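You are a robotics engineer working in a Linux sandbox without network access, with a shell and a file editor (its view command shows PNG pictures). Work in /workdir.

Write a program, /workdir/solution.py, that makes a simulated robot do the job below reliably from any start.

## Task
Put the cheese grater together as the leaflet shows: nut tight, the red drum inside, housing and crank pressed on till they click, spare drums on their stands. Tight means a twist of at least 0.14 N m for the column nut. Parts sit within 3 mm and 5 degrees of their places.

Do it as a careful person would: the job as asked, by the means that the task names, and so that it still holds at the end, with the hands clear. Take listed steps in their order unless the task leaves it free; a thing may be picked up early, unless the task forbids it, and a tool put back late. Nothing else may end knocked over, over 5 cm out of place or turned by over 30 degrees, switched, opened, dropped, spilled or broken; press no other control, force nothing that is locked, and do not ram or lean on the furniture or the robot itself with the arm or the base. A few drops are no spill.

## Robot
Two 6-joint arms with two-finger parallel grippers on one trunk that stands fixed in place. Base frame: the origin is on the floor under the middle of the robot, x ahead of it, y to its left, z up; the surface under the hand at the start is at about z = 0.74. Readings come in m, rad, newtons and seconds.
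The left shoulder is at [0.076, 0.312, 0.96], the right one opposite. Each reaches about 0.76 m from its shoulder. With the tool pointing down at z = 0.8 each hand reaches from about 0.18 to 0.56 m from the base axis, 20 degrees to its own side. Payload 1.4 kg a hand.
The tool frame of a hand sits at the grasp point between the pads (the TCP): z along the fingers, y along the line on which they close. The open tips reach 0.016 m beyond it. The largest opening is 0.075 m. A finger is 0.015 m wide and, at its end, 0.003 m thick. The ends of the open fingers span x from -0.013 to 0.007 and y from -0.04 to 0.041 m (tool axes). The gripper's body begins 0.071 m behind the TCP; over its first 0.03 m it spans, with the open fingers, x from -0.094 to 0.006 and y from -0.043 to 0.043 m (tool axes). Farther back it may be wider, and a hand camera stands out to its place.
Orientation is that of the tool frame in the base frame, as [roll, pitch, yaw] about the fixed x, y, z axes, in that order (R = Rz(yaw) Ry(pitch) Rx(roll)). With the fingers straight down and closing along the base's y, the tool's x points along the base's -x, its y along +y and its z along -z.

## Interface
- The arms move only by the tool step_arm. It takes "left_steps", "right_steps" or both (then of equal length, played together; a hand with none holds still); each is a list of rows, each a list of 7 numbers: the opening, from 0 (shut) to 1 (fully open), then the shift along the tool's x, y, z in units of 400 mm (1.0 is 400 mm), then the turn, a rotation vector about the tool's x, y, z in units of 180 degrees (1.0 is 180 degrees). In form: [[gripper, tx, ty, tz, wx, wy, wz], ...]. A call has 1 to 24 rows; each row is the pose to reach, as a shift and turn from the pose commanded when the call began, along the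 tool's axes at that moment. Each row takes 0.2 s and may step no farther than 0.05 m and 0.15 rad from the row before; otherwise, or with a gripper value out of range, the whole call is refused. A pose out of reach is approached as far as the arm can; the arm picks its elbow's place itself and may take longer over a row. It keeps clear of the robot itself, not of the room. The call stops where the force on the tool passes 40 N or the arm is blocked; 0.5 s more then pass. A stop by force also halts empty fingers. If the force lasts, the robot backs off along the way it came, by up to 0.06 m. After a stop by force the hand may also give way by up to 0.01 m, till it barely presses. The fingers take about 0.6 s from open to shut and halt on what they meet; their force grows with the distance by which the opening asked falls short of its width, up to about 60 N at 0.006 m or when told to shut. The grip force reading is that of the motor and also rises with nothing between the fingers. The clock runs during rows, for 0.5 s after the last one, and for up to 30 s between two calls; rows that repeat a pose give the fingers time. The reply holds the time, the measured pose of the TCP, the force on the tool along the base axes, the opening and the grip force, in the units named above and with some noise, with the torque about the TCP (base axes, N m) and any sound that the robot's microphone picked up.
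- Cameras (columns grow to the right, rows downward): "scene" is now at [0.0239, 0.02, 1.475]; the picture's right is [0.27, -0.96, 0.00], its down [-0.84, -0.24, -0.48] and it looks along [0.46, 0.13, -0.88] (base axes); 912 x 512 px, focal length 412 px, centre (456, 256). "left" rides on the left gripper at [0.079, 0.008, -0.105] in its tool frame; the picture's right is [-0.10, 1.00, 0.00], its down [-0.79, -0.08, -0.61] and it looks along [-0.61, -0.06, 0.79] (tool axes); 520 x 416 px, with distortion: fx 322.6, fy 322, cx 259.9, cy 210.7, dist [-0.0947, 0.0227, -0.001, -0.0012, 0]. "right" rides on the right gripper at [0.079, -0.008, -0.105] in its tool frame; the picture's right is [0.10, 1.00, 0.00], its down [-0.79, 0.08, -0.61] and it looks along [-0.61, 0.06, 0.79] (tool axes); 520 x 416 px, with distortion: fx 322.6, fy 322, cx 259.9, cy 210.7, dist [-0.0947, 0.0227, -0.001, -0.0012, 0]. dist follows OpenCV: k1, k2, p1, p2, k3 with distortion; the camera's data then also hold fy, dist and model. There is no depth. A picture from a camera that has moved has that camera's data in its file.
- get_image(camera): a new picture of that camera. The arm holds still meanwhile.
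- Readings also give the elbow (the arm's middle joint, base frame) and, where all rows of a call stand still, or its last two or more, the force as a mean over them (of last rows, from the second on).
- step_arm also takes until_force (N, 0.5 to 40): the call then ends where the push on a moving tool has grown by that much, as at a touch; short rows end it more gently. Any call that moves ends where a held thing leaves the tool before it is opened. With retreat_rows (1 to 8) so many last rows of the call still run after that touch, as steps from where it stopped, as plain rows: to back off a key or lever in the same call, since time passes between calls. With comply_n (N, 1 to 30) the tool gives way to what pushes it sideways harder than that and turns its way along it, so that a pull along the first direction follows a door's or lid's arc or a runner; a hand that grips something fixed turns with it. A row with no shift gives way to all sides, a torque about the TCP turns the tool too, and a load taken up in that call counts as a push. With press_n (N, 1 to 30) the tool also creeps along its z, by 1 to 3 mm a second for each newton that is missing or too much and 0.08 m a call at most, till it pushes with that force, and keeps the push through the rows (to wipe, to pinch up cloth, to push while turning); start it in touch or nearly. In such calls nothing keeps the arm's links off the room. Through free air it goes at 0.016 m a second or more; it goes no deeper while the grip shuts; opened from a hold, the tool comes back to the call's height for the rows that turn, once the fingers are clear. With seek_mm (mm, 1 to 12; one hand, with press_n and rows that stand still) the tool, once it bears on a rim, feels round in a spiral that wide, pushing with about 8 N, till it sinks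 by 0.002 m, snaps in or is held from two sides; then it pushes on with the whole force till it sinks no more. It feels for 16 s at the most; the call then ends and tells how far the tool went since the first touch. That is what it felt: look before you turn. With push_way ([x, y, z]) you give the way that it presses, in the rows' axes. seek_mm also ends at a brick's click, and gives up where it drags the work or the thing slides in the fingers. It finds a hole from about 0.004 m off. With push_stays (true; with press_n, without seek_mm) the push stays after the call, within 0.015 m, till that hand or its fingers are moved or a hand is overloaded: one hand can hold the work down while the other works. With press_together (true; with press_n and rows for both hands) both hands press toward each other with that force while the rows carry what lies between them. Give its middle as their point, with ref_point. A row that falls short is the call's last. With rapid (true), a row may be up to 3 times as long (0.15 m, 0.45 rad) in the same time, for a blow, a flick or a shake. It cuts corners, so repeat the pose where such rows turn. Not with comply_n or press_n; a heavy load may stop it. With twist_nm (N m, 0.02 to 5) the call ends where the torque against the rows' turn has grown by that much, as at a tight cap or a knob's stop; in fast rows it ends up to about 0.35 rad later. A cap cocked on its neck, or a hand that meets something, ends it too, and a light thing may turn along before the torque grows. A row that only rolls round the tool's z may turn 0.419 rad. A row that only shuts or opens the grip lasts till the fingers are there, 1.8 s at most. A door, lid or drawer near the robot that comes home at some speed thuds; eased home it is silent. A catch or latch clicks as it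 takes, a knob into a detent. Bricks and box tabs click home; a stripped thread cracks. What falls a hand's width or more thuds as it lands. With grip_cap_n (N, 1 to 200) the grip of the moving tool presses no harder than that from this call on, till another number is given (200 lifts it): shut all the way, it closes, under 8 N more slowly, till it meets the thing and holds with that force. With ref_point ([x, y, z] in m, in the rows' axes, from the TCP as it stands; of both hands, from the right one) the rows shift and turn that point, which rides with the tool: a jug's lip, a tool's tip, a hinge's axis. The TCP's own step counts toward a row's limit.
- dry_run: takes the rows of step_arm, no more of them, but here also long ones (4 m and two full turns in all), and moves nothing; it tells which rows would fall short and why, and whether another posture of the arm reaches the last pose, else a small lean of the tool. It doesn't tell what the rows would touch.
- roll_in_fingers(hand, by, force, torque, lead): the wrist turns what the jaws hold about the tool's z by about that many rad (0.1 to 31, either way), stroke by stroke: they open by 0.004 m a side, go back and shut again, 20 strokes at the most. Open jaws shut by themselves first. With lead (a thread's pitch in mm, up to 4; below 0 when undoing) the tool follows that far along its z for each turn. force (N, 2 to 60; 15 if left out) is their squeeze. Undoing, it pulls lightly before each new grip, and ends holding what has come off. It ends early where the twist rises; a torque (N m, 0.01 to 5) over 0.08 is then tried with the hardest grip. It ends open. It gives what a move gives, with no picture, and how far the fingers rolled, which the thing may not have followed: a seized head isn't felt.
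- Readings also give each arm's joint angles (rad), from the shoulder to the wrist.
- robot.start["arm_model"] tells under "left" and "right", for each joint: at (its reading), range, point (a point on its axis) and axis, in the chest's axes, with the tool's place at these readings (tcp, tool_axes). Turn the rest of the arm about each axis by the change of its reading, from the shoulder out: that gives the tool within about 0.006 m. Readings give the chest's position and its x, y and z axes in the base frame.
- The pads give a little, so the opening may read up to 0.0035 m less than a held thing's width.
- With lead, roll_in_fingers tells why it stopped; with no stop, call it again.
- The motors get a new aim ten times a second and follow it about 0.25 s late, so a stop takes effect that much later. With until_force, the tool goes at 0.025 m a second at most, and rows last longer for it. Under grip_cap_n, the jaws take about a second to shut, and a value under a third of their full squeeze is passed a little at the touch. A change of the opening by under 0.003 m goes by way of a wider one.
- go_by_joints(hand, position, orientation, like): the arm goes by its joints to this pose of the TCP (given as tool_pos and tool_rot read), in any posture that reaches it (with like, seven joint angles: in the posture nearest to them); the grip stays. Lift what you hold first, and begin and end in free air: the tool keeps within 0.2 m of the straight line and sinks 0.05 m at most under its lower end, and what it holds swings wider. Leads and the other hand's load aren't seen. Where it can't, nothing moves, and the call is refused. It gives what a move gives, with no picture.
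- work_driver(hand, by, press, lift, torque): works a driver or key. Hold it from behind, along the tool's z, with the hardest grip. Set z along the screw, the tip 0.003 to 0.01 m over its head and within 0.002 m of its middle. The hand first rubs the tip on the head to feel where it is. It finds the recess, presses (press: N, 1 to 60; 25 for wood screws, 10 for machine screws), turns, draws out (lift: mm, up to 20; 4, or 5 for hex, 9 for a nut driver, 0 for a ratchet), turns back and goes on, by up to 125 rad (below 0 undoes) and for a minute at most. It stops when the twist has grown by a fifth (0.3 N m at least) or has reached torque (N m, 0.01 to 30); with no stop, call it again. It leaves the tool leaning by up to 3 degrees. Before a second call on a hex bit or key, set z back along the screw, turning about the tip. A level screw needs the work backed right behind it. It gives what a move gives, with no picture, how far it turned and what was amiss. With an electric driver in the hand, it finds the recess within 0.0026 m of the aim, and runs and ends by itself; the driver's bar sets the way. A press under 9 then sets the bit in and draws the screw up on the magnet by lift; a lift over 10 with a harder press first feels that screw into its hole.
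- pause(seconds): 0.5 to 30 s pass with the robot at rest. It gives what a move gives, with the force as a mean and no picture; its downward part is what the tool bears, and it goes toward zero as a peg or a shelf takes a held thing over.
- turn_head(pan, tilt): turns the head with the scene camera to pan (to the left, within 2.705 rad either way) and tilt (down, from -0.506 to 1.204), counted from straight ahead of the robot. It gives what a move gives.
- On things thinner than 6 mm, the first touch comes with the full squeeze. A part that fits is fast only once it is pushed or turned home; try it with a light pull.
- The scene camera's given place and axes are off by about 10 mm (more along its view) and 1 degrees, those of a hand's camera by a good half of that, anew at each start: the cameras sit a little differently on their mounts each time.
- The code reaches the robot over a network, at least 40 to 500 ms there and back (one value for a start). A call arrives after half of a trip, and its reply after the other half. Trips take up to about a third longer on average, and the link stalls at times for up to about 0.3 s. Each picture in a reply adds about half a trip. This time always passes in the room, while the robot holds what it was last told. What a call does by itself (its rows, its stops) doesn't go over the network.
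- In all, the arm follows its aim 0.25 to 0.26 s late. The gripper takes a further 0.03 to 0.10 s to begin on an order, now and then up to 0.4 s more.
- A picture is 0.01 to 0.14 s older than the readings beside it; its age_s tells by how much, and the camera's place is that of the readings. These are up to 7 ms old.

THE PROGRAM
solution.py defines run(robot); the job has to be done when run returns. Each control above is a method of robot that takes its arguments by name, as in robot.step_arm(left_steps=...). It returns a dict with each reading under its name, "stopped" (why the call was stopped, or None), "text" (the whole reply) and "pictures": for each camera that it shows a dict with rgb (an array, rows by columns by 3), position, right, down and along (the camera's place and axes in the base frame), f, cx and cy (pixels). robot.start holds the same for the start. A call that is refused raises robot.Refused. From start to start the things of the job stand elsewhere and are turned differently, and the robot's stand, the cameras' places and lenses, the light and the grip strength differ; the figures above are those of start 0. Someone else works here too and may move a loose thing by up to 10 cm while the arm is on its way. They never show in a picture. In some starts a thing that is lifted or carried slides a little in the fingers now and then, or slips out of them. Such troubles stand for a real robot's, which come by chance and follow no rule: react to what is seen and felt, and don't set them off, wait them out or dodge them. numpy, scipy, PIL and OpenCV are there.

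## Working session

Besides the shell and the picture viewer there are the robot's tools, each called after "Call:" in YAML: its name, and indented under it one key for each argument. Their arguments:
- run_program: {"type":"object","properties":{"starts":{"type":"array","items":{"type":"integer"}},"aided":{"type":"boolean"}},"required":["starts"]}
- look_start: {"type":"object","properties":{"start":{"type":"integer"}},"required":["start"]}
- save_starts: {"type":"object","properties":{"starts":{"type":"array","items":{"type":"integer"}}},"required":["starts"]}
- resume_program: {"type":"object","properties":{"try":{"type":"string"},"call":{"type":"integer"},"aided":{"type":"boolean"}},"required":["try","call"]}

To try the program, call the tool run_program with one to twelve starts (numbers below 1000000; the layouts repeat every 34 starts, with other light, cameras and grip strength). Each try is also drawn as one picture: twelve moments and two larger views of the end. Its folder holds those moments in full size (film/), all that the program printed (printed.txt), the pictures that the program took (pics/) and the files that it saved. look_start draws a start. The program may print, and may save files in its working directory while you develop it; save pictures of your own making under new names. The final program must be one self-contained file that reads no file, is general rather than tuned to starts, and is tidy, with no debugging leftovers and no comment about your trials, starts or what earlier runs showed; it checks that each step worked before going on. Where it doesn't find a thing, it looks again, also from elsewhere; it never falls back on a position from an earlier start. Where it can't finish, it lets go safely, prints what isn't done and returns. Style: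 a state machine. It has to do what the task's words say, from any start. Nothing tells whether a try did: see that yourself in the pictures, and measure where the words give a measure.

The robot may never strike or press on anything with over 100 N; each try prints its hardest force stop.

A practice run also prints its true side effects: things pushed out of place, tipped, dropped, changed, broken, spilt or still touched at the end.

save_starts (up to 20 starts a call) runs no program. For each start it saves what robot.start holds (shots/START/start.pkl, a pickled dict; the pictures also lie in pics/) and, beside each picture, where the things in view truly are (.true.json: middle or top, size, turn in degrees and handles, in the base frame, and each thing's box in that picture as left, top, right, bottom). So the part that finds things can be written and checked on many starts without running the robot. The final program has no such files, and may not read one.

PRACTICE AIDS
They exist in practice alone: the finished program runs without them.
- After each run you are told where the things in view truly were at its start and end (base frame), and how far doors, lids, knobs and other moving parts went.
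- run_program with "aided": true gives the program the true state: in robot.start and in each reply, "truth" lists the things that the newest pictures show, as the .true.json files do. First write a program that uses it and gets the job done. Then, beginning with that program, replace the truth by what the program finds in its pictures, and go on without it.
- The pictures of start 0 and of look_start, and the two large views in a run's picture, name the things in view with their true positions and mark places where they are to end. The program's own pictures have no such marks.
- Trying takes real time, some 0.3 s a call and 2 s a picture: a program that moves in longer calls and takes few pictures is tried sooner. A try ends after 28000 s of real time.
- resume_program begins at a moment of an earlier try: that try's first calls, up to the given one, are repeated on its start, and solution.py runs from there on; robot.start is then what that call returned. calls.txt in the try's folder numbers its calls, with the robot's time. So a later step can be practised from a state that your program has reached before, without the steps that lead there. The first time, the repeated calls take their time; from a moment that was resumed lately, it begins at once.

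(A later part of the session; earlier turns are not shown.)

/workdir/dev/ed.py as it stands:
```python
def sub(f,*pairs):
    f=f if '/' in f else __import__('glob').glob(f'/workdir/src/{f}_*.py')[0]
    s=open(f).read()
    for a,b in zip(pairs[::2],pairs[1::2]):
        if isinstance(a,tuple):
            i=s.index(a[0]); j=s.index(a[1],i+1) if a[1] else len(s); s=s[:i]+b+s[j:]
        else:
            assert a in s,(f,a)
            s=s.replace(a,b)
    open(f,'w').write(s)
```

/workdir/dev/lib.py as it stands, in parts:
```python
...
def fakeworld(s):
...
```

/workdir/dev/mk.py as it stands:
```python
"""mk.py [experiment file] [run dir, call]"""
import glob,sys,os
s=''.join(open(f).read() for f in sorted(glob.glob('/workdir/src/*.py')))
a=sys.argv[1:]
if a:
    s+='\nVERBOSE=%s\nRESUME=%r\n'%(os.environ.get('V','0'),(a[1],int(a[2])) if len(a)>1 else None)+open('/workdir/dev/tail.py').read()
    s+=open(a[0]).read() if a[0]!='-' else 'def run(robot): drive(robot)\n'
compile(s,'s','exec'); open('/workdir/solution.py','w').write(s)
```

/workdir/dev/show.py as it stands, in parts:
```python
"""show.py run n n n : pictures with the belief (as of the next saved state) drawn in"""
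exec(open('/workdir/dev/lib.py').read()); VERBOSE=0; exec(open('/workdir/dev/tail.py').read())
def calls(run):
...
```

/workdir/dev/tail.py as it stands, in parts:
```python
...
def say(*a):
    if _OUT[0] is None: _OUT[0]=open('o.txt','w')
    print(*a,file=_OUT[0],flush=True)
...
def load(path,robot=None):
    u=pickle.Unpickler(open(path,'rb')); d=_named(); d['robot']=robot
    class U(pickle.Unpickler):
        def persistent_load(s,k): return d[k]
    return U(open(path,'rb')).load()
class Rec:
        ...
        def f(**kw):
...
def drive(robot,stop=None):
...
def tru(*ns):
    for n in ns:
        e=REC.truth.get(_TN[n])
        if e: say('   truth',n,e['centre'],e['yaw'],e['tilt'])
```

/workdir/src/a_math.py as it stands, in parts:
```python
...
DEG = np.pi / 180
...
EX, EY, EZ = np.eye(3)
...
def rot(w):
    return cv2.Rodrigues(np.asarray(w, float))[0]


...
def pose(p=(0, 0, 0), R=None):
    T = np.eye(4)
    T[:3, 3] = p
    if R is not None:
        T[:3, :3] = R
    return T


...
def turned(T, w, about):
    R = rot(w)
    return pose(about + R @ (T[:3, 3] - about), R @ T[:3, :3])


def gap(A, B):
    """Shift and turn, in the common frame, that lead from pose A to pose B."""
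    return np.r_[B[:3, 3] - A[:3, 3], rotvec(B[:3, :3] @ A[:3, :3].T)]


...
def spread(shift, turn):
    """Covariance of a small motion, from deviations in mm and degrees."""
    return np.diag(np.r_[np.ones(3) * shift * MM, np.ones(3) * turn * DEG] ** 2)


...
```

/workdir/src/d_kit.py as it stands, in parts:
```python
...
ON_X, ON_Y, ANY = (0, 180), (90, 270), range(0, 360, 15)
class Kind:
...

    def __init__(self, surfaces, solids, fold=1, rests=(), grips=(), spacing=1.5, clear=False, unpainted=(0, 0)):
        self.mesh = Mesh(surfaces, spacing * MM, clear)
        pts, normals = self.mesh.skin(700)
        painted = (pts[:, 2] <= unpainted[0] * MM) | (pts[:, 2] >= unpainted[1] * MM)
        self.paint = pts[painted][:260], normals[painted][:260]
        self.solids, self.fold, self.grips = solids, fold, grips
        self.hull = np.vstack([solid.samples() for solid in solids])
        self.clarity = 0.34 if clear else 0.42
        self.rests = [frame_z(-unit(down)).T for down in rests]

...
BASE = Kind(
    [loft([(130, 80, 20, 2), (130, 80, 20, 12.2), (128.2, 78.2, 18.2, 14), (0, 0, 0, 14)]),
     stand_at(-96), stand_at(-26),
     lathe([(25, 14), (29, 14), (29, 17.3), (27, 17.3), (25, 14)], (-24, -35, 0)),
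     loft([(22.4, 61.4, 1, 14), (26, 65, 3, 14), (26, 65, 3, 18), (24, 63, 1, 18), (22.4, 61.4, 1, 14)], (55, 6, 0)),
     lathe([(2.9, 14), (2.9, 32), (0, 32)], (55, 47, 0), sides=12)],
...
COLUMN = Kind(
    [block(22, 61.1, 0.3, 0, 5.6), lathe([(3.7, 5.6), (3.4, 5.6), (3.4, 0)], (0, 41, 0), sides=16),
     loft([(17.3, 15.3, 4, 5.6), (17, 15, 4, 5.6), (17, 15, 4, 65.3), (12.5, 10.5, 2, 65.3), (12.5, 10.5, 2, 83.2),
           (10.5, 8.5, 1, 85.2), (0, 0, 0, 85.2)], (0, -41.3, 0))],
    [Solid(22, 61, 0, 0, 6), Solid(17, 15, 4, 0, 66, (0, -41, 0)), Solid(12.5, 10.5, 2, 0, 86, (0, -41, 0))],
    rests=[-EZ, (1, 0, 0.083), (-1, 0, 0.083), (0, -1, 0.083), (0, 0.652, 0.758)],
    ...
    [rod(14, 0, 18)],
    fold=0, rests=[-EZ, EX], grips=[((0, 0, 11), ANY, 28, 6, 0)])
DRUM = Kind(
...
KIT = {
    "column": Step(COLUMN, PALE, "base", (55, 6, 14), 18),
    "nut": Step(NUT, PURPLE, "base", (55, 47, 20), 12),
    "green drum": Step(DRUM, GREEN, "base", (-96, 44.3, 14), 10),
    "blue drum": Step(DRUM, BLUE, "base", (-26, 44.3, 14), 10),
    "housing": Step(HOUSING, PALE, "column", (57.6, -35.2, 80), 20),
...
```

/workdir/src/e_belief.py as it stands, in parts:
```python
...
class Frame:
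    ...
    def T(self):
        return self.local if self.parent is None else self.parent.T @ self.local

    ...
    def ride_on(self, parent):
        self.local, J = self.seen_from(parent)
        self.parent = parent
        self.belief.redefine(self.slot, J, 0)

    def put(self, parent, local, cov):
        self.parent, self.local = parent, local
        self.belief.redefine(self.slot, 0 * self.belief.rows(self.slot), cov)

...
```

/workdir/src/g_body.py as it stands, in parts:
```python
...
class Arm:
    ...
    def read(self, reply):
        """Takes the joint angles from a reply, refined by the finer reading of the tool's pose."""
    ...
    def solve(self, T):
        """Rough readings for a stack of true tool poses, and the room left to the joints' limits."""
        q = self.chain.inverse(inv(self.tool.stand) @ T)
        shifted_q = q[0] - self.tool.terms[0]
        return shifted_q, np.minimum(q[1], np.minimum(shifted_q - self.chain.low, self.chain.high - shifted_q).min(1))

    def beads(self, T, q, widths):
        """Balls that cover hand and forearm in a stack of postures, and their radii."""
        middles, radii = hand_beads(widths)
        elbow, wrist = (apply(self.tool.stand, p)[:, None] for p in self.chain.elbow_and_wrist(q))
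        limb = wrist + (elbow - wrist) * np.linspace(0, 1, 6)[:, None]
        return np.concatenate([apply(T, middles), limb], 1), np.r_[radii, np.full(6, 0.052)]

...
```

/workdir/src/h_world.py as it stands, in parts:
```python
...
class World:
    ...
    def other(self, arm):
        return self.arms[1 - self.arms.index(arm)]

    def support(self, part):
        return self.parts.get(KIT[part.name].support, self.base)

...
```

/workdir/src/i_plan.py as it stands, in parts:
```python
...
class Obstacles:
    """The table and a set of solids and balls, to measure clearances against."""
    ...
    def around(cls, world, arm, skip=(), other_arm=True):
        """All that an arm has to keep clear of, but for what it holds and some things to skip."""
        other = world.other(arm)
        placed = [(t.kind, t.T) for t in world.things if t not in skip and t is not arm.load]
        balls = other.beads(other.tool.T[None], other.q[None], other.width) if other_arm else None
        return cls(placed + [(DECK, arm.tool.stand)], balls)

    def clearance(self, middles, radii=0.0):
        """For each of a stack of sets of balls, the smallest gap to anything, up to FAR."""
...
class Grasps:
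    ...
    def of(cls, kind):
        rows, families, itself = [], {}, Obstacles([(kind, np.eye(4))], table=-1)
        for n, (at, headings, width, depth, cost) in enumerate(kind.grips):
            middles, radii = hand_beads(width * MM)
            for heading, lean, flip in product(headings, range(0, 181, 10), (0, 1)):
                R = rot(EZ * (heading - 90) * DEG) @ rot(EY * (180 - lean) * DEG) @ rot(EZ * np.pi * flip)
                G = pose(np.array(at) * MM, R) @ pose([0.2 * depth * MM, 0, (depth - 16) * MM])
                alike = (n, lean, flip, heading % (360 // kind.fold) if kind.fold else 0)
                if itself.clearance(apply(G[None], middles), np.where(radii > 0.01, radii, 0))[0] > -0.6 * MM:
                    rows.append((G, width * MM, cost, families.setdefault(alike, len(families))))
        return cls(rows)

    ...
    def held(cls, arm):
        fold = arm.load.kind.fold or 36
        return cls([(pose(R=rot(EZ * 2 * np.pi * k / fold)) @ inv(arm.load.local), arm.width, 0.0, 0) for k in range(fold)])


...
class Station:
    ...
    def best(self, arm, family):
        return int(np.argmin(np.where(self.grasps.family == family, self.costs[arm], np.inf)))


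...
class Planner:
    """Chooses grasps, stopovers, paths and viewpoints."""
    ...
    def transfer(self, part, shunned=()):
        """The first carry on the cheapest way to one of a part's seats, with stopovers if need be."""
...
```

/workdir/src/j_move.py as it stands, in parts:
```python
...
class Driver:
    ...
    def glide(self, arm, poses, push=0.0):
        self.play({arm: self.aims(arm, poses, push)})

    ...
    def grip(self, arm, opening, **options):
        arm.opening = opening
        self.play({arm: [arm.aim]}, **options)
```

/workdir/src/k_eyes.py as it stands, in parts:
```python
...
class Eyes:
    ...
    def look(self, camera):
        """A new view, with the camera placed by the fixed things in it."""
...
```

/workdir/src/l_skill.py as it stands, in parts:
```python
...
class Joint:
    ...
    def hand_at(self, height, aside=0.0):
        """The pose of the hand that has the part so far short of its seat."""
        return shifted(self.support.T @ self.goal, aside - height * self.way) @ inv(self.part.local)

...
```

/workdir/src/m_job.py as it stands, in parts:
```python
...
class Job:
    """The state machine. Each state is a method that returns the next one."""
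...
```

```bash
cd /workdir; cat > dev/e4.py <<'E'
def fit2(self):
    j=self.joint; a=j.arm; d=self.driver; o=self.world.other(a); p=self.part
    for x in self.world.arms: x.drag=np.zeros((2,6))
    def rep(tag):
        say('  >',tag,'t%.1f'%d.clock,'miss',gap(TT[0],a.tool.T)[:3]*1e3,'lag',(a.aim-a.q)*1e3,'q6 %.2f'%a.q[5],'F',REC.last['right_ft_force'],'M',REC.last['right_wrist_torque'],'w',a.width,REC.last['right_gripper_force'])
    c=(j.support.T@j.goal)[:3,3]; T0=j.hand_at(0); TT=[T0]; p.ride_on(None); a.load=None
    def turn(a0,a1):
        n=int(abs(a1-a0)/.13)+1; P=[turned(T0,-EZ*x,c) for x in np.linspace(a0,a1,n+1)[1:]]; TT[0]=P[-1]
        d.glide(a,P)
    at=0
    for k in range(22):
        d.grip(a,.04); turn(at,-1.5); rep('open'); d.grip(a,0.,grip_cap_n=25); turn(-1.5,.4); at=.4; rep('fwd')
        if k%2==1: self.eyes.look(a.camera); tru('nut')
        if abs(REC.last['right_wrist_torque'][2])>.15: break
    self.eyes.look(a.camera); tru('nut')
    for cap in (15,25,40,200,200):
        d.grip(a,.04); turn(at,-1.); d.grip(a,0.,grip_cap_n=cap); rep('shut'); turn(-1.,-.8); rep('fwd'); turn(-.8,-.5); at=-.5; rep('fwd'); self.eyes.look(a.camera); tru('nut','base')
    return self.fit3
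def fit3(self): pass
Job.fit2=fit2; Job.fit3=fit3
def run(robot): drive(robot)
E
python3 dev/mk.py dev/e4.py 014_start20 84
```

```text
(no output)
```

Call:
resume_program:
  try: "014_start20"
  call: 84
  aided: true

```text
start 20: the program ran to its end; ended at 416 s after 130 calls; force stops 0; side effects: gr nut is still touched; picture: runs/016_start20/film.png
truly, at the start (base frame, m): grater column middle [0.426, -0.228, 0.795], turned -104.0 degrees; coarse drum middle [0.307, 0.182, 0.784], turned 81.0 degrees; fine drum middle [0.513, 0.165, 0.802], turned 136.0 degrees; medium drum middle [0.52, 0.291, 0.802], turned 96.0 degrees; feed chute middle [0.304, -0.057, 0.779], turned -156.0 degrees; food pusher middle [0.264, 0.385, 0.793], turned -52.0 degrees; catch cup middle [0.349, 0.332, 0.778], turned -74.0 degrees; column nut middle [0.453, -0.415, 0.761], turned 82.0 degrees; grater housing middle [0.258, -0.374, 0.801], turned 54.0 degrees; grater crank middle [0.3, -0.266, 0.763], turned 0.0 degrees; grater board middle [0.397, -0.038, 0.759], turned -90.0 degrees; grater base middle [0.452, -0.038, 0.768], turned -90.0 degrees; green napkin middle [0.349, 0.633, 0.76], its own corners [[0.371, 0.618, 0.74], [0.333, 0.513, 0.741], [0.396, 0.593, 0.751], [0.332, 0.777, 0.741]], 18% lying open; grater leaflet middle [0.714, -0.066, 0.873], turned -96.0 degrees; red striped towel middle [0.605, 0.582, 0.759], its own corners [[0.579, 0.669, 0.753], [0.514, 0.549, 0.741], [0.592, 0.473, 0.742], [0.778, 0.622, 0.742]], 31% lying open
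truly, at the end (base frame, m): grater column middle [0.458, -0.095, 0.809], turned -91.0 degrees; coarse drum middle [0.307, 0.182, 0.784], turned -1.0 degrees; fine drum middle [0.513, 0.165, 0.802], turned 136.0 degrees; medium drum middle [0.52, 0.291, 0.802], turned 96.0 degrees; feed chute middle [0.304, -0.057, 0.779], turned -157.0 degrees; food pusher middle [0.264, 0.385, 0.793], turned -52.0 degrees; catch cup middle [0.349, 0.332, 0.778], turned -74.0 degrees; column nut middle [0.499, -0.096, 0.781], turned 148.0 degrees; grater housing middle [0.258, -0.374, 0.801], turned 54.0 degrees; grater crank middle [0.299, -0.266, 0.763], turned 0.0 degrees; grater base middle [0.453, -0.04, 0.768], turned -91.0 degrees; grater board middle [0.397, -0.038, 0.759], turned -90.0 degrees; grater leaflet middle [0.714, -0.066, 0.873], turned -96.0 degrees
```

```bash
cd /workdir; grep -v ' pic ' $(ls -d runs/* | tail -1)/o.txt | cut -c1-200
```

```text
== #84 t=143 real=0 cpu=2 fit2 nut
  > open t148.8 miss [ 0.4 -1.3 -1.1] lag [ 5.1 10.4 -3.6  2.8 -5.2 -6.3] q6 0.05 F [-10.0, -5.0, -0.1] M [0.03, -0.03, -0.05] w 0.0396 0.0
  > fwd t154.2 miss [ 0.5  1.7 -1.4] lag [ -0.  -13.9   2.    8.4   4.1   6.3] q6 1.88 F [-0.5, 0.5, -0.4] M [-0.06, -0.06, 0.09] w 0.0266 22.0
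  > open t158.9 miss [-1.3 -1.1 -1.5] lag [ 4.7 12.1 -9.8  2.  -2.8 -6.2] q6 0.05 F [-7.7, -4.7, 0.4] M [-0.01, -0.07, -0.07] w 0.0396 0.0
  > fwd t164.2 miss [ 1.3  1.1 -0.5] lag [  1.3 -16.   10.2   0.5   2.5   5.7] q6 1.88 F [5.2, 1.7, -1.2] M [-0.08, -0.04, 0.09] w 0.0274 20.9
     column False q0.39 n328 s32 d[ 1.  -0.5 -1.1  0.9 -0.3  0. ] err [-5.6 -1.7  0.1] tilt 0.3/0
   truth nut [0.499, -0.093, 0.787] 147.0 0
  > open t170.7 miss [ 1.3 -1.5 -0.7] lag [ 6.9  8.9  0.5  2.  -4.6 -2.1] q6 0.05 F [2.7, 0.6, 0.4] M [-0.06, 0.04, 0.02] w 0.0403 0.1
  > fwd t176.2 miss [ 1.2  0.9 -1.2] lag [  2.7 -12.7   0.5  11.1   5.4   9.5] q6 1.87 F [4.5, 1.6, 0.0] M [-0.01, -0.03, 0.04] w 0.0274 21.6
  > open t181.4 miss [ 0.2 -0.8 -0.2] lag [ 6.1 12.5 -4.6  2.5 -1.  -7.1] q6 0.05 F [-1.2, -1.3, 0.8] M [-0.02, -0.02, -0.05] w 0.0403 0.1
  > fwd t186.9 miss [ 1.4  0.7 -0.5] lag [  2.9 -14.9   8.    3.2   4.2  11.8] q6 1.87 F [6.2, 2.9, -1.7] M [-0.13, 0.15, 0.08] w 0.0266 21.1
   truth nut [0.499, -0.094, 0.786] -69.0 0
  > open t192.9 miss [ 0.2 -0.9 -0.5] lag [ 4.5 11.  -5.1  3.2 -3.7 -3.9] q6 0.05 F [-2.6, -1.0, 0.3] M [-0.03, -0.01, 0.0] w 0.04 0.1
  > fwd t198.2 miss [1.  0.8 0.2] lag [  1.5 -14.4  10.6  -2.5   1.7   9. ] q6 1.87 F [3.8, 1.6, 0.5] M [-0.06, -0.17, 0.1] w 0.0274 21.6
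  > open t202.9 miss [ 1.4 -1.6  0.2] lag [ 7.3  4.9 12.2 -7.2 -4.3 -3.4] q6 0.05 F [0.5, -1.2, 0.1] M [-0.03, 0.0, -0.01] w 0.0403 0.1
  > fwd t208.4 miss [ 1.1 -0.  -1.4] lag [  1.  -14.6   5.4   3.4  -3.9   3.7] q6 1.88 F [6.7, 2.5, -0.5] M [-0.17, 0.14, 0.07] w 0.0266 21.0
   truth nut [0.499, -0.094, 0.786] 76.0 0
  > open t214.4 miss [ 0.1 -1.1  0.5] lag [ 5.9 10.1  1.6 -3.5 -2.7 -4.5] q6 0.05 F [-2.0, -1.0, 0.7] M [-0.05, -0.02, -0.04] w 0.04 0.1
  > fwd t219.7 miss [ 1.5  0.3 -1.3] lag [  2.3 -13.8   2.8   8.9   0.7   6.7] q6 1.88 F [5.7, 2.3, -1.5] M [-0.1, 0.06, 0.09] w 0.0274 22.0
  > open t224.9 miss [ 0.7 -0.5  0.1] lag [ 3.8  7.3  7.2 -4.2 -7.  -6. ] q6 0.05 F [4.5, 1.7, -0.1] M [0.01, -0.01, 0.01] w 0.0403 0.1
  > fwd t230.4 miss [ 1.1  0.1 -1.8] lag [  2.5 -13.5   0.3   9.6   1.1   2.8] q6 1.88 F [2.1, 1.0, -0.6] M [0.0, -0.04, 0.03] w 0.027 22.4
   truth nut [0.499, -0.094, 0.785] -139.0 0
  > open t235.5 miss [-0.  -1.3 -1.5] lag [ 5.7 10.5 -6.5  5.1 -1.8 -2. ] q6 0.05 F [0.7, -1.3, 0.4] M [-0.01, 0.0, 0.01] w 0.04 0.0
  > fwd t241.0 miss [ 1.2  0.8 -0.7] lag [  1.9 -17.1  11.6  -0.9   2.4   9.4] q6 1.87 F [3.5, 1.3, -1.0] M [-0.02, -0.09, 0.06] w 0.027 21.9
  > open t246.2 miss [-0.7 -0.5 -1.7] lag [ 4.9  6.9  0.1 -1.7 -0.6 -6. ] q6 0.05 F [-8.0, -3.8, 0.6] M [-0.03, -0.09, -0.07] w 0.04 0.1
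  > fwd t251.7 miss [ 1.5  0.5 -1.5] lag [  2.1 -17.9   9.9   2.9   0.9  11.7] q6 1.87 F [3.6, 1.3, -0.7] M [-0.07, -0.11, 0.06] w 0.0274 21.9
   truth nut [0.499, -0.094, 0.784] 5.0 0
  > open t257.2 miss [ 0.7 -2.  -0.7] lag [ 7.  13.3 -9.1  6.8 -3.6 -4.7] q6 0.05 F [0.3, 1.0, -0.2] M [-0.03, 0.01, -0.02] w 0.0403 0.1
  > fwd t262.8 miss [ 0.9  0.9 -2. ] lag [ -0.1 -14.1   0.9  10.8  -1.7   7.7] q6 1.88 F [1.2, 0.3, -0.2] M [-0.01, 0.05, 0.14] w 0.0266 22.2
  > open t267.5 miss [-1.1 -1.8 -0.9] lag [  5.1  17.3 -17.5   6.4  -7.3  -9.5] q6 0.06 F [-9.0, -3.9, -0.1] M [-0.01, -0.05, -0.06] w 0.04 0.0
  > fwd t272.9 miss [ 1.8 -0.6 -0.2] lag [  4.4 -15.5  11.3  -2.4   0.7   5.2] q6 1.88 F [6.3, 1.5, -1.3] M [-0.06, 0.02, 0.09] w 0.0274 20.4
   truth nut [0.499, -0.094, 0.784] 148.0 0
  > open t278.0 miss [ 0.9 -2.6 -0.2] lag [ 6.1  6.7  5.3 -4.7 -7.5 -1.4] q6 0.05 F [-8.0, -4.2, 0.1] M [0.04, -0.03, -0.05] w 0.0403 0.0
  > fwd t283.3 miss [ 0.8  0.5 -0.4] lag [ 2.2 -7.7 -5.2 12.4  3.3  2.3] q6 1.88 F [-2.1, -0.6, -0.7] M [-0.06, 0.05, 0.09] w 0.0274 23.0
  > open t288.0 miss [-0.2 -0.6 -0.8] lag [ 5.  11.8 -5.5  2.8 -2.  -5. ] q6 0.05 F [-7.6, -3.8, 0.1] M [-0.02, -0.04, -0.05] w 0.0403 0.1
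  > fwd t293.4 miss [ 1.2  0.9 -1.9] lag [  1.5 -15.4   3.2   9.1   2.1   6.6] q6 1.88 F [2.5, 0.5, -1.7] M [-0.02, -0.13, 0.07] w 0.027 22.4
   truth nut [0.5, -0.095, 0.783] -69.0 0
  > open t298.9 miss [-0.6 -1.2 -1.2] lag [ 6.4  6.7  1.9 -4.2 -1.3 -3.5] q6 0.05 F [-7.8, -3.7, 0.0] M [-0.02, -0.05, -0.06] w 0.04 0.0
  > fwd t304.4 miss [ 1.4  0.8 -1. ] lag [  2.1 -16.6   9.4   1.4   3.3   3. ] q6 1.88 F [6.0, 2.2, -0.2] M [-0.08, 0.26, 0.09] w 0.0274 21.6
  > open t309.9 miss [-0.1 -1.2 -2.9] lag [  5.   10.  -10.4   8.8  -4.7  -3.4] q6 0.05 F [6.9, 3.8, 2.0] M [-0.01, 0.01, -0.07] w 0.0403 0.1
  > fwd t315.3 miss [ 1.5  0.9 -2. ] lag [  2.2 -14.   -0.3  14.    3.7   4.9] q6 1.88 F [4.5, 2.4, 0.3] M [-0.11, 0.01, 0.06] w 0.027 21.3
   truth nut [0.5, -0.095, 0.783] 74.0 0
  > open t320.7 miss [ 0.6 -1.5 -0.6] lag [ 5.8  9.5 -0.7  0.8 -3.4 -4.4] q6 0.05 F [-8.5, -4.1, -0.1] M [-0.02, -0.03, -0.02] w 0.04 0.0
  > fwd t326.4 miss [ 1.3  1.1 -1.7] lag [  2.7 -13.3  -0.8  14.4   6.    9.6] q6 1.87 F [5.2, 2.0, -0.5] M [-0.13, 0.05, 0.04] w 0.0274 21.9
  > open t331.6 miss [-0.4 -1.2 -0.7] lag [ 4.4 13.2 -8.3  3.1 -6.5 -5.8] q6 0.05 F [-6.4, -3.0, 0.6] M [-0.02, -0.01, -0.02] w 0.0403 0.0
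  > fwd t336.9 miss [ 1.7 -0.1 -0.8] lag [  4.2 -13.7   4.7   6.5   2.8   9.2] q6 1.87 F [9.1, 2.7, -0.7] M [-0.13, 0.4, 0.09] w 0.0274 22.4
   truth nut [0.5, -0.095, 0.782] -143.0 0
  > open t343.0 miss [ 0.1 -2.  -2.6] lag [  4.4  10.7 -11.8   9.3  -6.4  -3.6] q6 0.05 F [5.3, 2.0, -1.3] M [-0.03, 0.03, -0.08] w 0.0403 0.1
  > fwd t348.5 miss [1.  0.2 0.4] lag [ 2.3 -5.1 -6.7 13.   1.7  2.8] q6 1.88 F [2.7, -0.2, 0.1] M [0.07, -0.17, 0.06] w 0.027 21.8
  > open t353.2 miss [-0.7 -1.3 -0.9] lag [ 5.7  9.9 -2.9 -1.8 -2.  -3.1] q6 0.05 F [-0.7, -0.5, 0.3] M [-0.04, 0.0, -0.03] w 0.04 0.1
  > fwd t358.6 miss [ 1.2  0.8 -0.4] lag [  2.3 -14.6   7.9   3.1   3.5  14.8] q6 1.87 F [2.9, 1.0, 0.6] M [-0.02, -0.19, 0.06] w 0.0274 22.4
   truth nut [0.5, -0.095, 0.781] 0.0 0
  > open t363.6 miss [ 0.2 -0.5 -0.9] lag [ 4.6  7.1  3.4 -1.6 -5.7 -8.8] q6 0.06 F [1.8, 0.6, 1.0] M [-0.01, 0.01, -0.04] w 0.0403 0.0
  > fwd t369.4 miss [ 1.5  0.5 -0.1] lag [  3.9 -14.6   8.7   1.5   6.2   9.2] q6 1.88 F [7.8, 3.1, -1.7] M [-0.13, 0.34, 0.08] w 0.027 22.1
  > open t375.1 miss [ 0.3 -0.7 -1.3] lag [ 5.3  4.3  7.1 -4.  -2.7 -5.6] q6 0.05 F [3.4, 1.2, -0.6] M [-0.01, -0.01, -0.03] w 0.04 0.0
  > fwd t380.7 miss [ 1.  -3.2 -0.9] lag [  5.2 -11.6   2.8   4.9 -12.4  36.9] q6 1.85 F [0.6, -1.9, 1.7] M [-0.04, 0.0, 0.33] w 0.0274 21.7
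   truth nut [0.5, -0.095, 0.781] -177.0 0
   truth nut [0.5, -0.095, 0.781] -177.0 0
  > shut t387.0 miss [-0.  -0.3 -2.7] lag [ 4.2  3.4  3.6  1.  -0.8 -7.1] q6 0.52 F [-1.0, -1.1, 0.7] M [-0.03, 0.01, -0.03] w 0.0274 10.5
  > fwd t388.1 miss [-0.1 -1.7 -1.8] lag [ -3.7 -14.5   1.4   2.4  -2.   26.9] q6 0.68 F [6.7, 3.7, 0.2] M [0.0, 0.01, 0.22] w 0.0274 11.6
  > fwd t389.3 miss [-0.  -1.2 -1.7] lag [ -3.  -13.4   0.1   4.5  -5.5  20.3] q6 0.97 F [2.3, 0.2, -1.7] M [0.09, -0.09, 0.16] w 0.0278 12.3
   truth nut [0.5, -0.095, 0.781] -177.0 0
   truth base [0.453, -0.04, 0.768] -90.0 0
  > shut t393.6 miss [ 1.5 -0.1 -2.3] lag [ 2.4  1.7  7.3  2.5  0.9 -6.4] q6 0.52 F [4.7, 2.3, 1.1] M [-0.31, 0.02, -0.07] w 0.027 21.2
  > fwd t394.6 miss [ 1.3 -2.  -1.4] lag [ -3.8 -16.5   7.9   3.   -2.4  43.8] q6 0.66 F [9.3, 2.5, -0.9] M [-0.03, 0.07, 0.34] w 0.0274 22.6
  > fwd t396.0 miss [-1.7 -0.9 -1.8] lag [ -5.3 -14.    0.1   0.7  -4.1  32.4] q6 0.96 F [-4.3, -2.4, -1.7] M [0.07, -0.08, 0.29] w 0.0274 23.5
   truth nut [0.499, -0.095, 0.781] -178.0 0
   truth base [0.453, -0.04, 0.768] -90.0 0
  > shut t400.7 miss [ 1.  -0.5 -1.9] lag [ 3.8 10.8 -8.2 11.6  2.  -6.2] q6 0.51 F [2.2, 0.3, 0.8] M [0.19, 0.0, -0.05] w 0.027 34.0
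  > fwd t401.8 miss [ 2.1 -2.4 -0.8] lag [ -2.8 -12.6   3.3   6.3  -6.6  28.7] q6 0.67 F [8.1, 1.9, -0.8] M [0.11, 0.1, 0.18] w 0.027 33.6
  > fwd t403.1 miss [ 1.7 -2.2 -0.8] lag [ -4.4 -18.6  15.3  -2.3 -15.   38.5] q6 0.95 F [7.6, 2.0, -1.1] M [0.22, -0.11, 0.32] w 0.0266 32.3
   truth nut [0.499, -0.096, 0.781] 160.0 0
   truth base [0.453, -0.04, 0.768] -90.0 0
  > shut t407.0 miss [ 1.  -0.5 -1.1] lag [ 3.3  2.1 11.7 -6.5 -2.1 -6.3] q6 0.51 F [-3.6, -1.8, -0.1] M [0.04, -0.23, 0.01] w 0.0266 57.2
  > fwd t408.1 miss [ 1.3 -3.   0.1] lag [ -4.5 -12.3   6.    5.3  -5.6  83.6] q6 0.62 F [10.6, 3.5, -1.2] M [-0.13, 0.1, 0.75] w 0.027 57.5
  > fwd t409.4 miss [ 2.5 -4.   0.4] lag [ -1.2 -19.6  22.6  -6.3 -13.7  68.1] q6 0.92 F [2.4, -0.7, 0.0] M [0.12, -0.09, 0.62] w 0.0266 56.9
     base False q0.67 n371 s40 d[-0.8  2.2  2.5  0.  -0.4  0.6] err [-6.7 -0.2  1. ] tilt 0.0/0
   truth nut [0.499, -0.096, 0.781] 159.0 0
   truth base [0.453, -0.04, 0.768] -91.0 0
  > shut t413.3 miss [ 1.5 -0.4 -1.4] lag [ 1.6  7.8  0.5  4.9 -6.5 -6.3] q6 0.51 F [2.8, 1.2, 1.0] M [0.13, -0.04, -0.11] w 0.0266 56.7
  > fwd t414.6 miss [ 0.8 -3.4 -1.1] lag [ -4.9 -12.    0.7   8.5 -12.4  78.3] q6 0.62 F [-2.0, -2.4, -1.5] M [0.11, -0.16, 0.65] w 0.0266 56.8
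  > fwd t415.9 miss [ 1.7 -3.8 -0.7] lag [ -2.2 -11.8   3.2   5.9 -17.4  41.8] q6 0.94 F [6.2, 2.0, -0.6] M [0.03, -0.24, 0.3] w 0.0266 57.2
   truth nut [0.499, -0.096, 0.781] 148.0 0
   truth base [0.453, -0.04, 0.768] -91.0 0
== #214 t=416 real=427 cpu=7 fit3 nut
```

```bash
cd /workdir; cat > /tmp/a.py <<'E'
exec(open('/workdir/dev/lib.py').read())
for s,k in ((9,1),(27,0),(27,1)):
    W=fakeworld(s)
    for p in W.parts.values(): p.known=False
    c=W.parts['column']; c.put(None,W.base.T@KIT['column'].seat,spread(0,0)); c.known=True
    S=W.base.T@KIT['nut'].seat; a=W.arms[k]; ch=a.chain
    print(s,S[:3,3],ch.points[1],ch.upper,ch.fore,ch.neck,ch.wrist_in_tool*1e3,ch.crook)
    ob=Obstacles([(BASE,W.base.T)]); oc=Obstacles([(COLUMN,c.T)],table=-1); oa=Obstacles.around(W,a,other_arm=False)
    for lean in np.arange(10,70.1,5):
        G=pose([0,0,.011],rot(EY*(180-lean)*DEG))@pose([.001,0,-.010])
        ps=np.arange(-20,200,4); T=np.array([S@pose(R=rot(EZ*p*DEG))@G for p in ps]); q,room=a.solve(T)
        B=a.beads(T,q,.038); b,cc,aa=ob.clearance(*B),oc.clearance(*B),oa.clearance(*B)
        print('%2d'%lean,''.join('.' if r<.03 else 'b' if x<-.002 else 'c' if y<-.002 else 'o' if z<-.002 else '#' for r,x,y,z in zip(room,b,cc,aa)))
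E
python3 /tmp/a.py
```

```text
9 [ 0.65 -0.04  0.77] [ 0.08 -0.3   0.96] 0.2640311534648894 0.25223215496839413 0.07394139149667822 [ -43.99   -0.   -166.29] -0.2401850080931274
10 .......................................................
15 .......................................................
20 .......................................................
25 .......................................................
30 .......................................................
35 .......................................................
40 ...........................cccccccccccccc..............
45 ........................cccccccccccccccccc##...........
50 ......................cccccccccccccccccccc###..........
55 .....................bbccccccccccbbbcccccc#####........
60 ....................bbbbbbccccbbbbbbbbccccooooo........
65 ....................bbbbbbbbbbbbbbbbbbbbbbbbbbbb.......
70 ...................bbbbbbbbbbbbbbbbbbbbbbbbbbbbbb......
27 [0.6  0.01 0.77] [0.08 0.3  0.96] 0.26398208272532436 0.25218639931606135 0.0740268324298794 [ -44.01    0.06 -166.32] -0.2400633483680866
10 .......................................................
15 .......................................................
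20 .......................................................
25 .......................................................
30 .................#######...............................
35 ...........##cccccccccc#######.........................
40 .........####cccccccccccccccccccc......................
45 ........######cccccccccccccccccccc.....................
50 .......bb#####ccccccccccccccccccccc....................
55 ......bbbbbbbbbbbbbbbbbccccccccccbbb...................
60 .....bbbbbbbbbbbbbbbbbbbbbccccbbbbbb...................
65 .....bbbbbbbbbbbbbbbbbbbbbbbbbbbbbbbb..................
70 .....bbbbbbbbbbbbbbbbbbbbbbbbbbbbbbbb..................
27 [0.6  0.01 0.77] [ 0.08 -0.3   0.96] 0.26404145507855387 0.25220977379951015 0.07401331434323377 [ -43.97   -0.   -166.4 ] -0.24003029514987123
10 .......................................................
15 .......................................................
20 .......................................................
25 .......................................................
30 .......................................................
35 ...........................######cccccccccc............
40 ........................ccccccccccccccccccc###.........
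45 .......................ccccccccccccccccccc######.......
50 ......................cccccccccccccccccccc#######......
55 .....................bbccccccccccbbbcccccc########.....
60 ....................bbbbbbccccbbbbbbbbccccoooooooo.....
65 ....................bbbbbbbbbbbbbbbbbbbbbbbbbbbbbbb....
70 ...................bbbbbbbbbbbbbbbbbbbbbbbbbbbbbbbb....
```

```bash
cd /workdir; cat > /tmp/p.py <<'E'
exec(open('dev/ed.py').read())
sub('d','''fold=0, rests=[-EZ, EX], grips=[((0, 0, 11), ANY, 28, 6, 0)])''','''fold=0, rests=[-EZ, EX], grips=[((0, 0, 11), range(0, 360, 5), 28, 6, 0)], lean_step=5)''',
'''spacing=1.5, clear=False, unpainted=(0, 0)):''','''spacing=1.5, clear=False, unpainted=(0, 0),
                 lean_step=10):''',
'self.solids, self.fold, self.grips = solids, fold, grips','self.solids, self.fold, self.grips, self.lean_step = solids, fold, grips, lean_step',
'(55, 47, 20), 12),','(55, 47, 20), 12, short=6.5),')
sub('i','range(0, 181, 10)','range(0, 181, kind.lean_step)','arm.load.kind.fold or 36','arm.load.kind.fold or 72')
E
python3 /tmp/p.py
cat > dev/t12.py <<'E'
exec(open('dev/lib.py').read())
for s in eval(sys.argv[1]):
    W=fakeworld(s); P=Planner(W); o=''; t0=time.time()
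    for n,p in W.parts.items():
        o+=' |'+n[:3]
        for k in range(4):
            if not p.known: break
            t=P.transfer(p)
            if t is None: o+=' FAIL'; break
            tl=lambda T: np.arccos(-T[2,2])/DEG
            a=t.arm; i=t.target.best(a,t.family)
            o+=' %s%.0f>%.0f(%.1f)'%(a.hand[0],tl(p.T@t.grasp),tl(t.target.T@t.target.grasps.G[i]),t.cost)
            p.put(None,t.target.T,spread(0,0))
            if t.target.seat: break
        p.put(None,W.base.T@KIT[n].seat,spread(0,0)); p.known=True
    print(s,o,'%.0fs'%(time.time()-t0),flush=True)
E
export OMP_NUM_THREADS=1; (python3 dev/t12.py 'range(17)' > /tmp/o1 2>&1 & python3 dev/t12.py 'range(17,34)' > /tmp/o2 2>&1; wait); cat /tmp/o1 /tmp/o2
```

```text
0  |col r40>40(1.5) |nut r50>50(2.8) |gre l30>30(0.7) |blu l40>40(1.4) |hou r50>50(2.6) |red l15>15(2.1) |cra r30>31(1.7) |chu r50>50(1.9) |pus l40>40(1.6) |cup l25>60(1.8) 5s
1  |col r0>0(0.0) |nut r0>0(0.3) |gre l20>20(0.3) |blu l33>60(2.6) |hou r10>10(0.2) |red l33>30(2.1) |cra r10>14(0.8) |chu r20>20(0.3) |pus r40>40(1.5) |cup l40>40(1.4) 6s
2  |col r40>40(1.9) |nut l30>30(1.4) |gre l30>30(1.1) |blu l40>40(1.4) |hou r50>50(2.2) |red l10>18(1.6) |cra r30>31(1.7) |chu r50>50(1.9) |pus l40>40(1.5) |cup l40>40(1.4) 7s
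3  |col r0>0(0.0) |nut r5>5(0.4) |gre l0>0(0.0) |blu l20>20(0.3) |hou r20>20(0.7) |red l30>30(2.0) |cra r20>22(1.2) |chu r20>20(0.4) |pus r30>30(0.9) |cup l40>40(1.4) 7s
4  |col r10>10(0.1) |nut l0>0(0.3) |gre l0>0(0.0) |blu l0>0(0.0) |hou r10>10(3.2) l10>10(0.1) |red l18>18(2.6) |cra r10>14(1.6) |chu r30>30(0.7) |pus l20>20(0.9) |cup l40>40(1.4) 8s
5  |col r0>0(0.0) |nut r5>5(0.4) |gre l0>0(0.0) |blu l20>20(0.3) |hou r20>20(0.7) |red l41>30(3.1) |cra r20>22(1.2) |chu r20>20(0.4) |pus l40>40(1.5) |cup l25>60(2.2) 5s
6  |col r20>20(3.4) l10>10(0.1) |nut l15>15(1.3) |gre l10>10(0.1) |blu l20>20(0.4) |hou r33>40(5.0) l30>30(0.7) |red l10>10(1.6) |cra r30>31(1.7) |chu r40>40(1.5) |pus l30>30(1.2) |cup l40>40(1.4) 11s
7  |col r20>20(0.4) |nut l25>25(1.2) |gre l10>10(0.2) |blu l20>20(0.6) |hou r0>0(3.8) l30>30(0.8) |red l33>30(2.2) |cra r30>31(1.7) |chu r30>30(1.1) |pus l40>40(1.5) |cup l40>40(1.4) 10s
8  |col r20>20(0.3) |nut r0>0(0.3) |gre l0>0(0.1) |blu l20>20(0.4) |hou r10>10(0.1) |red l30>30(2.0) |cra r0>10(1.4) |chu r20>20(0.3) |pus r30>30(0.9) |cup l40>40(1.4) 6s
9  |col r0>0(3.7) r30>30(0.7) |nut r50>50(3.0) |gre l3>3(4.9) l43>50(1.6) |blu l60>60(3.2) |hou r30>30(5.4) r40>40(1.6) |red l30>41(2.3) |cra r10>14(1.0) |chu r10>10(4.7) r40>40(1.6) |pus l60>60(2.9) |cup l40>40(1.4) 19s
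10  |col r0>0(0.0) |nut r5>5(0.4) |gre l0>0(0.0) |blu l20>20(0.3) |hou r0>0(3.3) r20>20(0.3) |red l30>30(2.1) |cra r20>22(1.2) |chu r30>30(0.9) |pus l40>40(2.0) |cup l40>40(1.4) 9s
11  |col r20>20(0.4) |nut r30>30(1.3) |gre l30>30(1.0) |blu l60>60(3.2) |hou r40>40(1.4) |red l0>3(5.0) l27>33(2.0) |cra r10>14(0.8) |chu r30>30(0.7) |pus r50>50(2.5) |cup 19s
12  |col r20>20(0.3) |nut r30>30(1.3) |gre l10>10(0.2) |blu l20>20(0.6) |hou r30>30(1.0) |red l20>20(2.1) |cra r30>31(1.7) |chu r30>30(1.1) |pus l40>40(1.5) |cup l40>40(1.4) 7s
13  |col r30>30(0.8) |nut r30>30(1.6) |gre l30>30(0.7) |blu l50>50(2.6) |hou r30>30(1.1) |red l33>33(2.3) |cra r10>14(1.0) |chu r40>40(1.2) |pus l46>40(6.0) r40>40(1.6) |cup l40>40(1.4) 10s
14  |col r0>0(0.0) |nut r5>5(0.4) |gre l3>3(5.8) l43>50(1.6) |blu l20>20(0.3) |hou r20>20(0.3) |red l30>30(2.0) |cra r20>22(1.2) |chu r30>30(0.7) |pus l40>40(1.5) |cup l40>40(1.4) 16s
15  |col r0>0(0.0) |nut r5>5(0.4) |gre l0>0(0.0) |blu l3>3(5.1) l43>50(1.8) |hou r30>30(2.6) |red l30>30(2.0) |cra r20>22(1.2) |chu r30>30(0.7) |pus l40>40(1.5) |cup l40>40(1.4) 15s
16  |col r0>0(0.0) |nut r15>15(0.6) |gre l0>0(0.0) |blu l0>0(0.0) |hou l20>20(0.3) |red l20>25(2.6) |cra r10>14(1.6) |chu r0>0(3.5) r20>20(0.5) |pus |cup l40>40(1.4) 8s
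17  |col r10>10(0.1) |nut r25>25(1.0) |gre l20>20(0.3) |blu l30>30(0.9) |hou r30>30(0.7) |red l30>30(2.0) |cra r20>22(1.1) |chu r30>30(0.7) |pus l50>50(2.2) |cup l40>40(1.4) 7s
18  |col r20>20(0.3) |nut l0>0(5.0) r30>30(1.3) |gre l30>30(1.0) |blu l60>60(3.2) |hou r10>10(3.8) r30>30(0.7) |red l30>33(2.1) |cra r10>14(0.8) |chu r30>30(0.7) |pus r40>40(1.5) |cup l40>40(1.4) 14s
19  |col r0>0(0.0) |nut r0>0(0.3) |gre l20>20(0.3) |blu l30>30(0.9) |hou FAIL |red l30>30(2.1) |cra r10>14(0.8) |chu r20>20(0.3) |pus r30>30(0.9) |cup l40>40(1.4) 29s
20  |col r0>0(0.0) |nut r0>0(0.3) |gre l10>10(0.1) |blu l20>20(0.6) |hou r10>10(0.4) |red l30>30(2.0) |cra r10>14(0.8) |chu r20>20(0.4) |pus l50>50(2.2) |cup l40>40(1.4) 7s
21  |col r0>0(0.0) |nut r10>10(0.6) |gre l20>20(0.3) |blu l30>30(0.9) |hou r10>10(0.2) |red l30>30(2.1) |cra r10>14(0.8) |chu r20>20(0.3) |pus r20>20(0.9) |cup l40>40(1.4) 7s
22  |col r0>0(0.0) |nut r0>0(0.3) |gre l10>10(0.1) |blu l20>20(0.6) |hou r20>20(0.3) |red l33>30(2.2) |cra r0>10(1.4) |chu r30>30(0.7) |pus l40>40(1.9) |cup r30>30(2.1) 7s
23  |col r10>10(0.1) |nut l0>0(0.3) |gre l0>0(0.0) |blu l0>0(0.0) |hou r20>20(0.3) |red l20>25(1.8) |cra r10>14(1.6) |chu r0>0(3.7) r30>30(0.7) |pus l20>20(1.1) |cup l40>40(1.4) 8s
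24  |col r20>20(0.3) |nut r30>30(1.6) |gre l30>30(0.7) |blu l50>50(2.6) |hou r40>40(1.7) |red l30>33(2.1) |cra r10>14(1.0) |chu r40>40(1.2) |pus l16>80(2.9) |cup l40>40(1.4) 5s
25  |col r0>0(0.0) |nut r15>15(0.7) |gre l20>20(0.6) |blu l30>30(1.5) |hou r20>20(0.6) |red l41>33(2.9) |cra r10>14(0.8) |chu r20>20(0.4) |pus l50>50(2.2) |cup l40>40(1.4) 6s
26  |col r0>0(0.0) |nut r15>15(0.7) |gre l20>20(0.6) |blu l30>30(1.5) |hou r20>20(0.7) |red l33>33(2.4) |cra r10>14(0.8) |chu r20>20(0.4) |pus r50>50(2.1) |cup l40>40(1.4) 7s
27  |col r30>30(0.7) |nut l35>35(2.1) |gre l30>30(0.7) |blu l40>40(1.7) |hou r0>0(4.6) l40>40(1.6) |red l20>20(1.9) |cra r20>22(1.6) |chu r40>40(1.3) |pus l50>50(2.1) |cup l40>40(1.4) 11s
28  |col r30>30(0.7) |nut l20>20(1.0) |gre l10>10(0.1) |blu l20>20(0.5) |hou r20>20(4.0) l30>30(0.7) |red l10>10(1.6) |cra r30>31(1.7) |chu l40>40(1.2) |pus l30>30(1.2) |cup l40>40(1.4) 9s
29  |col r20>20(0.3) |nut r30>30(1.6) |gre l30>30(0.7) |blu l50>50(2.6) |hou r30>30(1.2) |red l20>20(2.8) |cra r10>14(1.0) |chu r40>40(1.2) |pus l50>50(2.2) |cup l40>40(1.4) 6s
30  |col r20>20(0.3) |nut l25>25(1.0) |gre l0>0(0.0) |blu l0>0(0.0) |hou r30>30(1.1) |red l20>20(1.7) |cra r10>14(1.6) |chu r40>40(1.2) |pus l6>80(2.9) |cup l40>40(1.4) 6s
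31  |col r10>10(0.1) |nut r20>20(0.8) |gre l0>0(0.0) |blu l3>3(5.1) l43>50(1.8) |hou r20>20(0.4) |red l20>25(2.3) |cra r10>14(1.6) |chu r30>30(0.7) |pus l16>80(3.1) |cup l40>40(1.4) 18s
32  |col r20>20(0.3) |nut r30>30(1.6) |gre l30>30(0.7) |blu l50>50(2.6) |hou r30>30(2.0) |red l30>33(2.1) |cra r30>31(1.7) |chu r40>40(1.2) |pus l50>50(2.2) |cup l40>40(1.4) 5s
33  |col r10>10(3.1) l0>0(0.0) |nut r25>25(1.1) |gre l0>0(0.0) |blu l0>0(0.0) |hou r30>30(1.1) |red l20>20(1.7) |cra r10>14(1.6) |chu r40>40(1.2) |pus |cup l40>40(1.4) 8s
```

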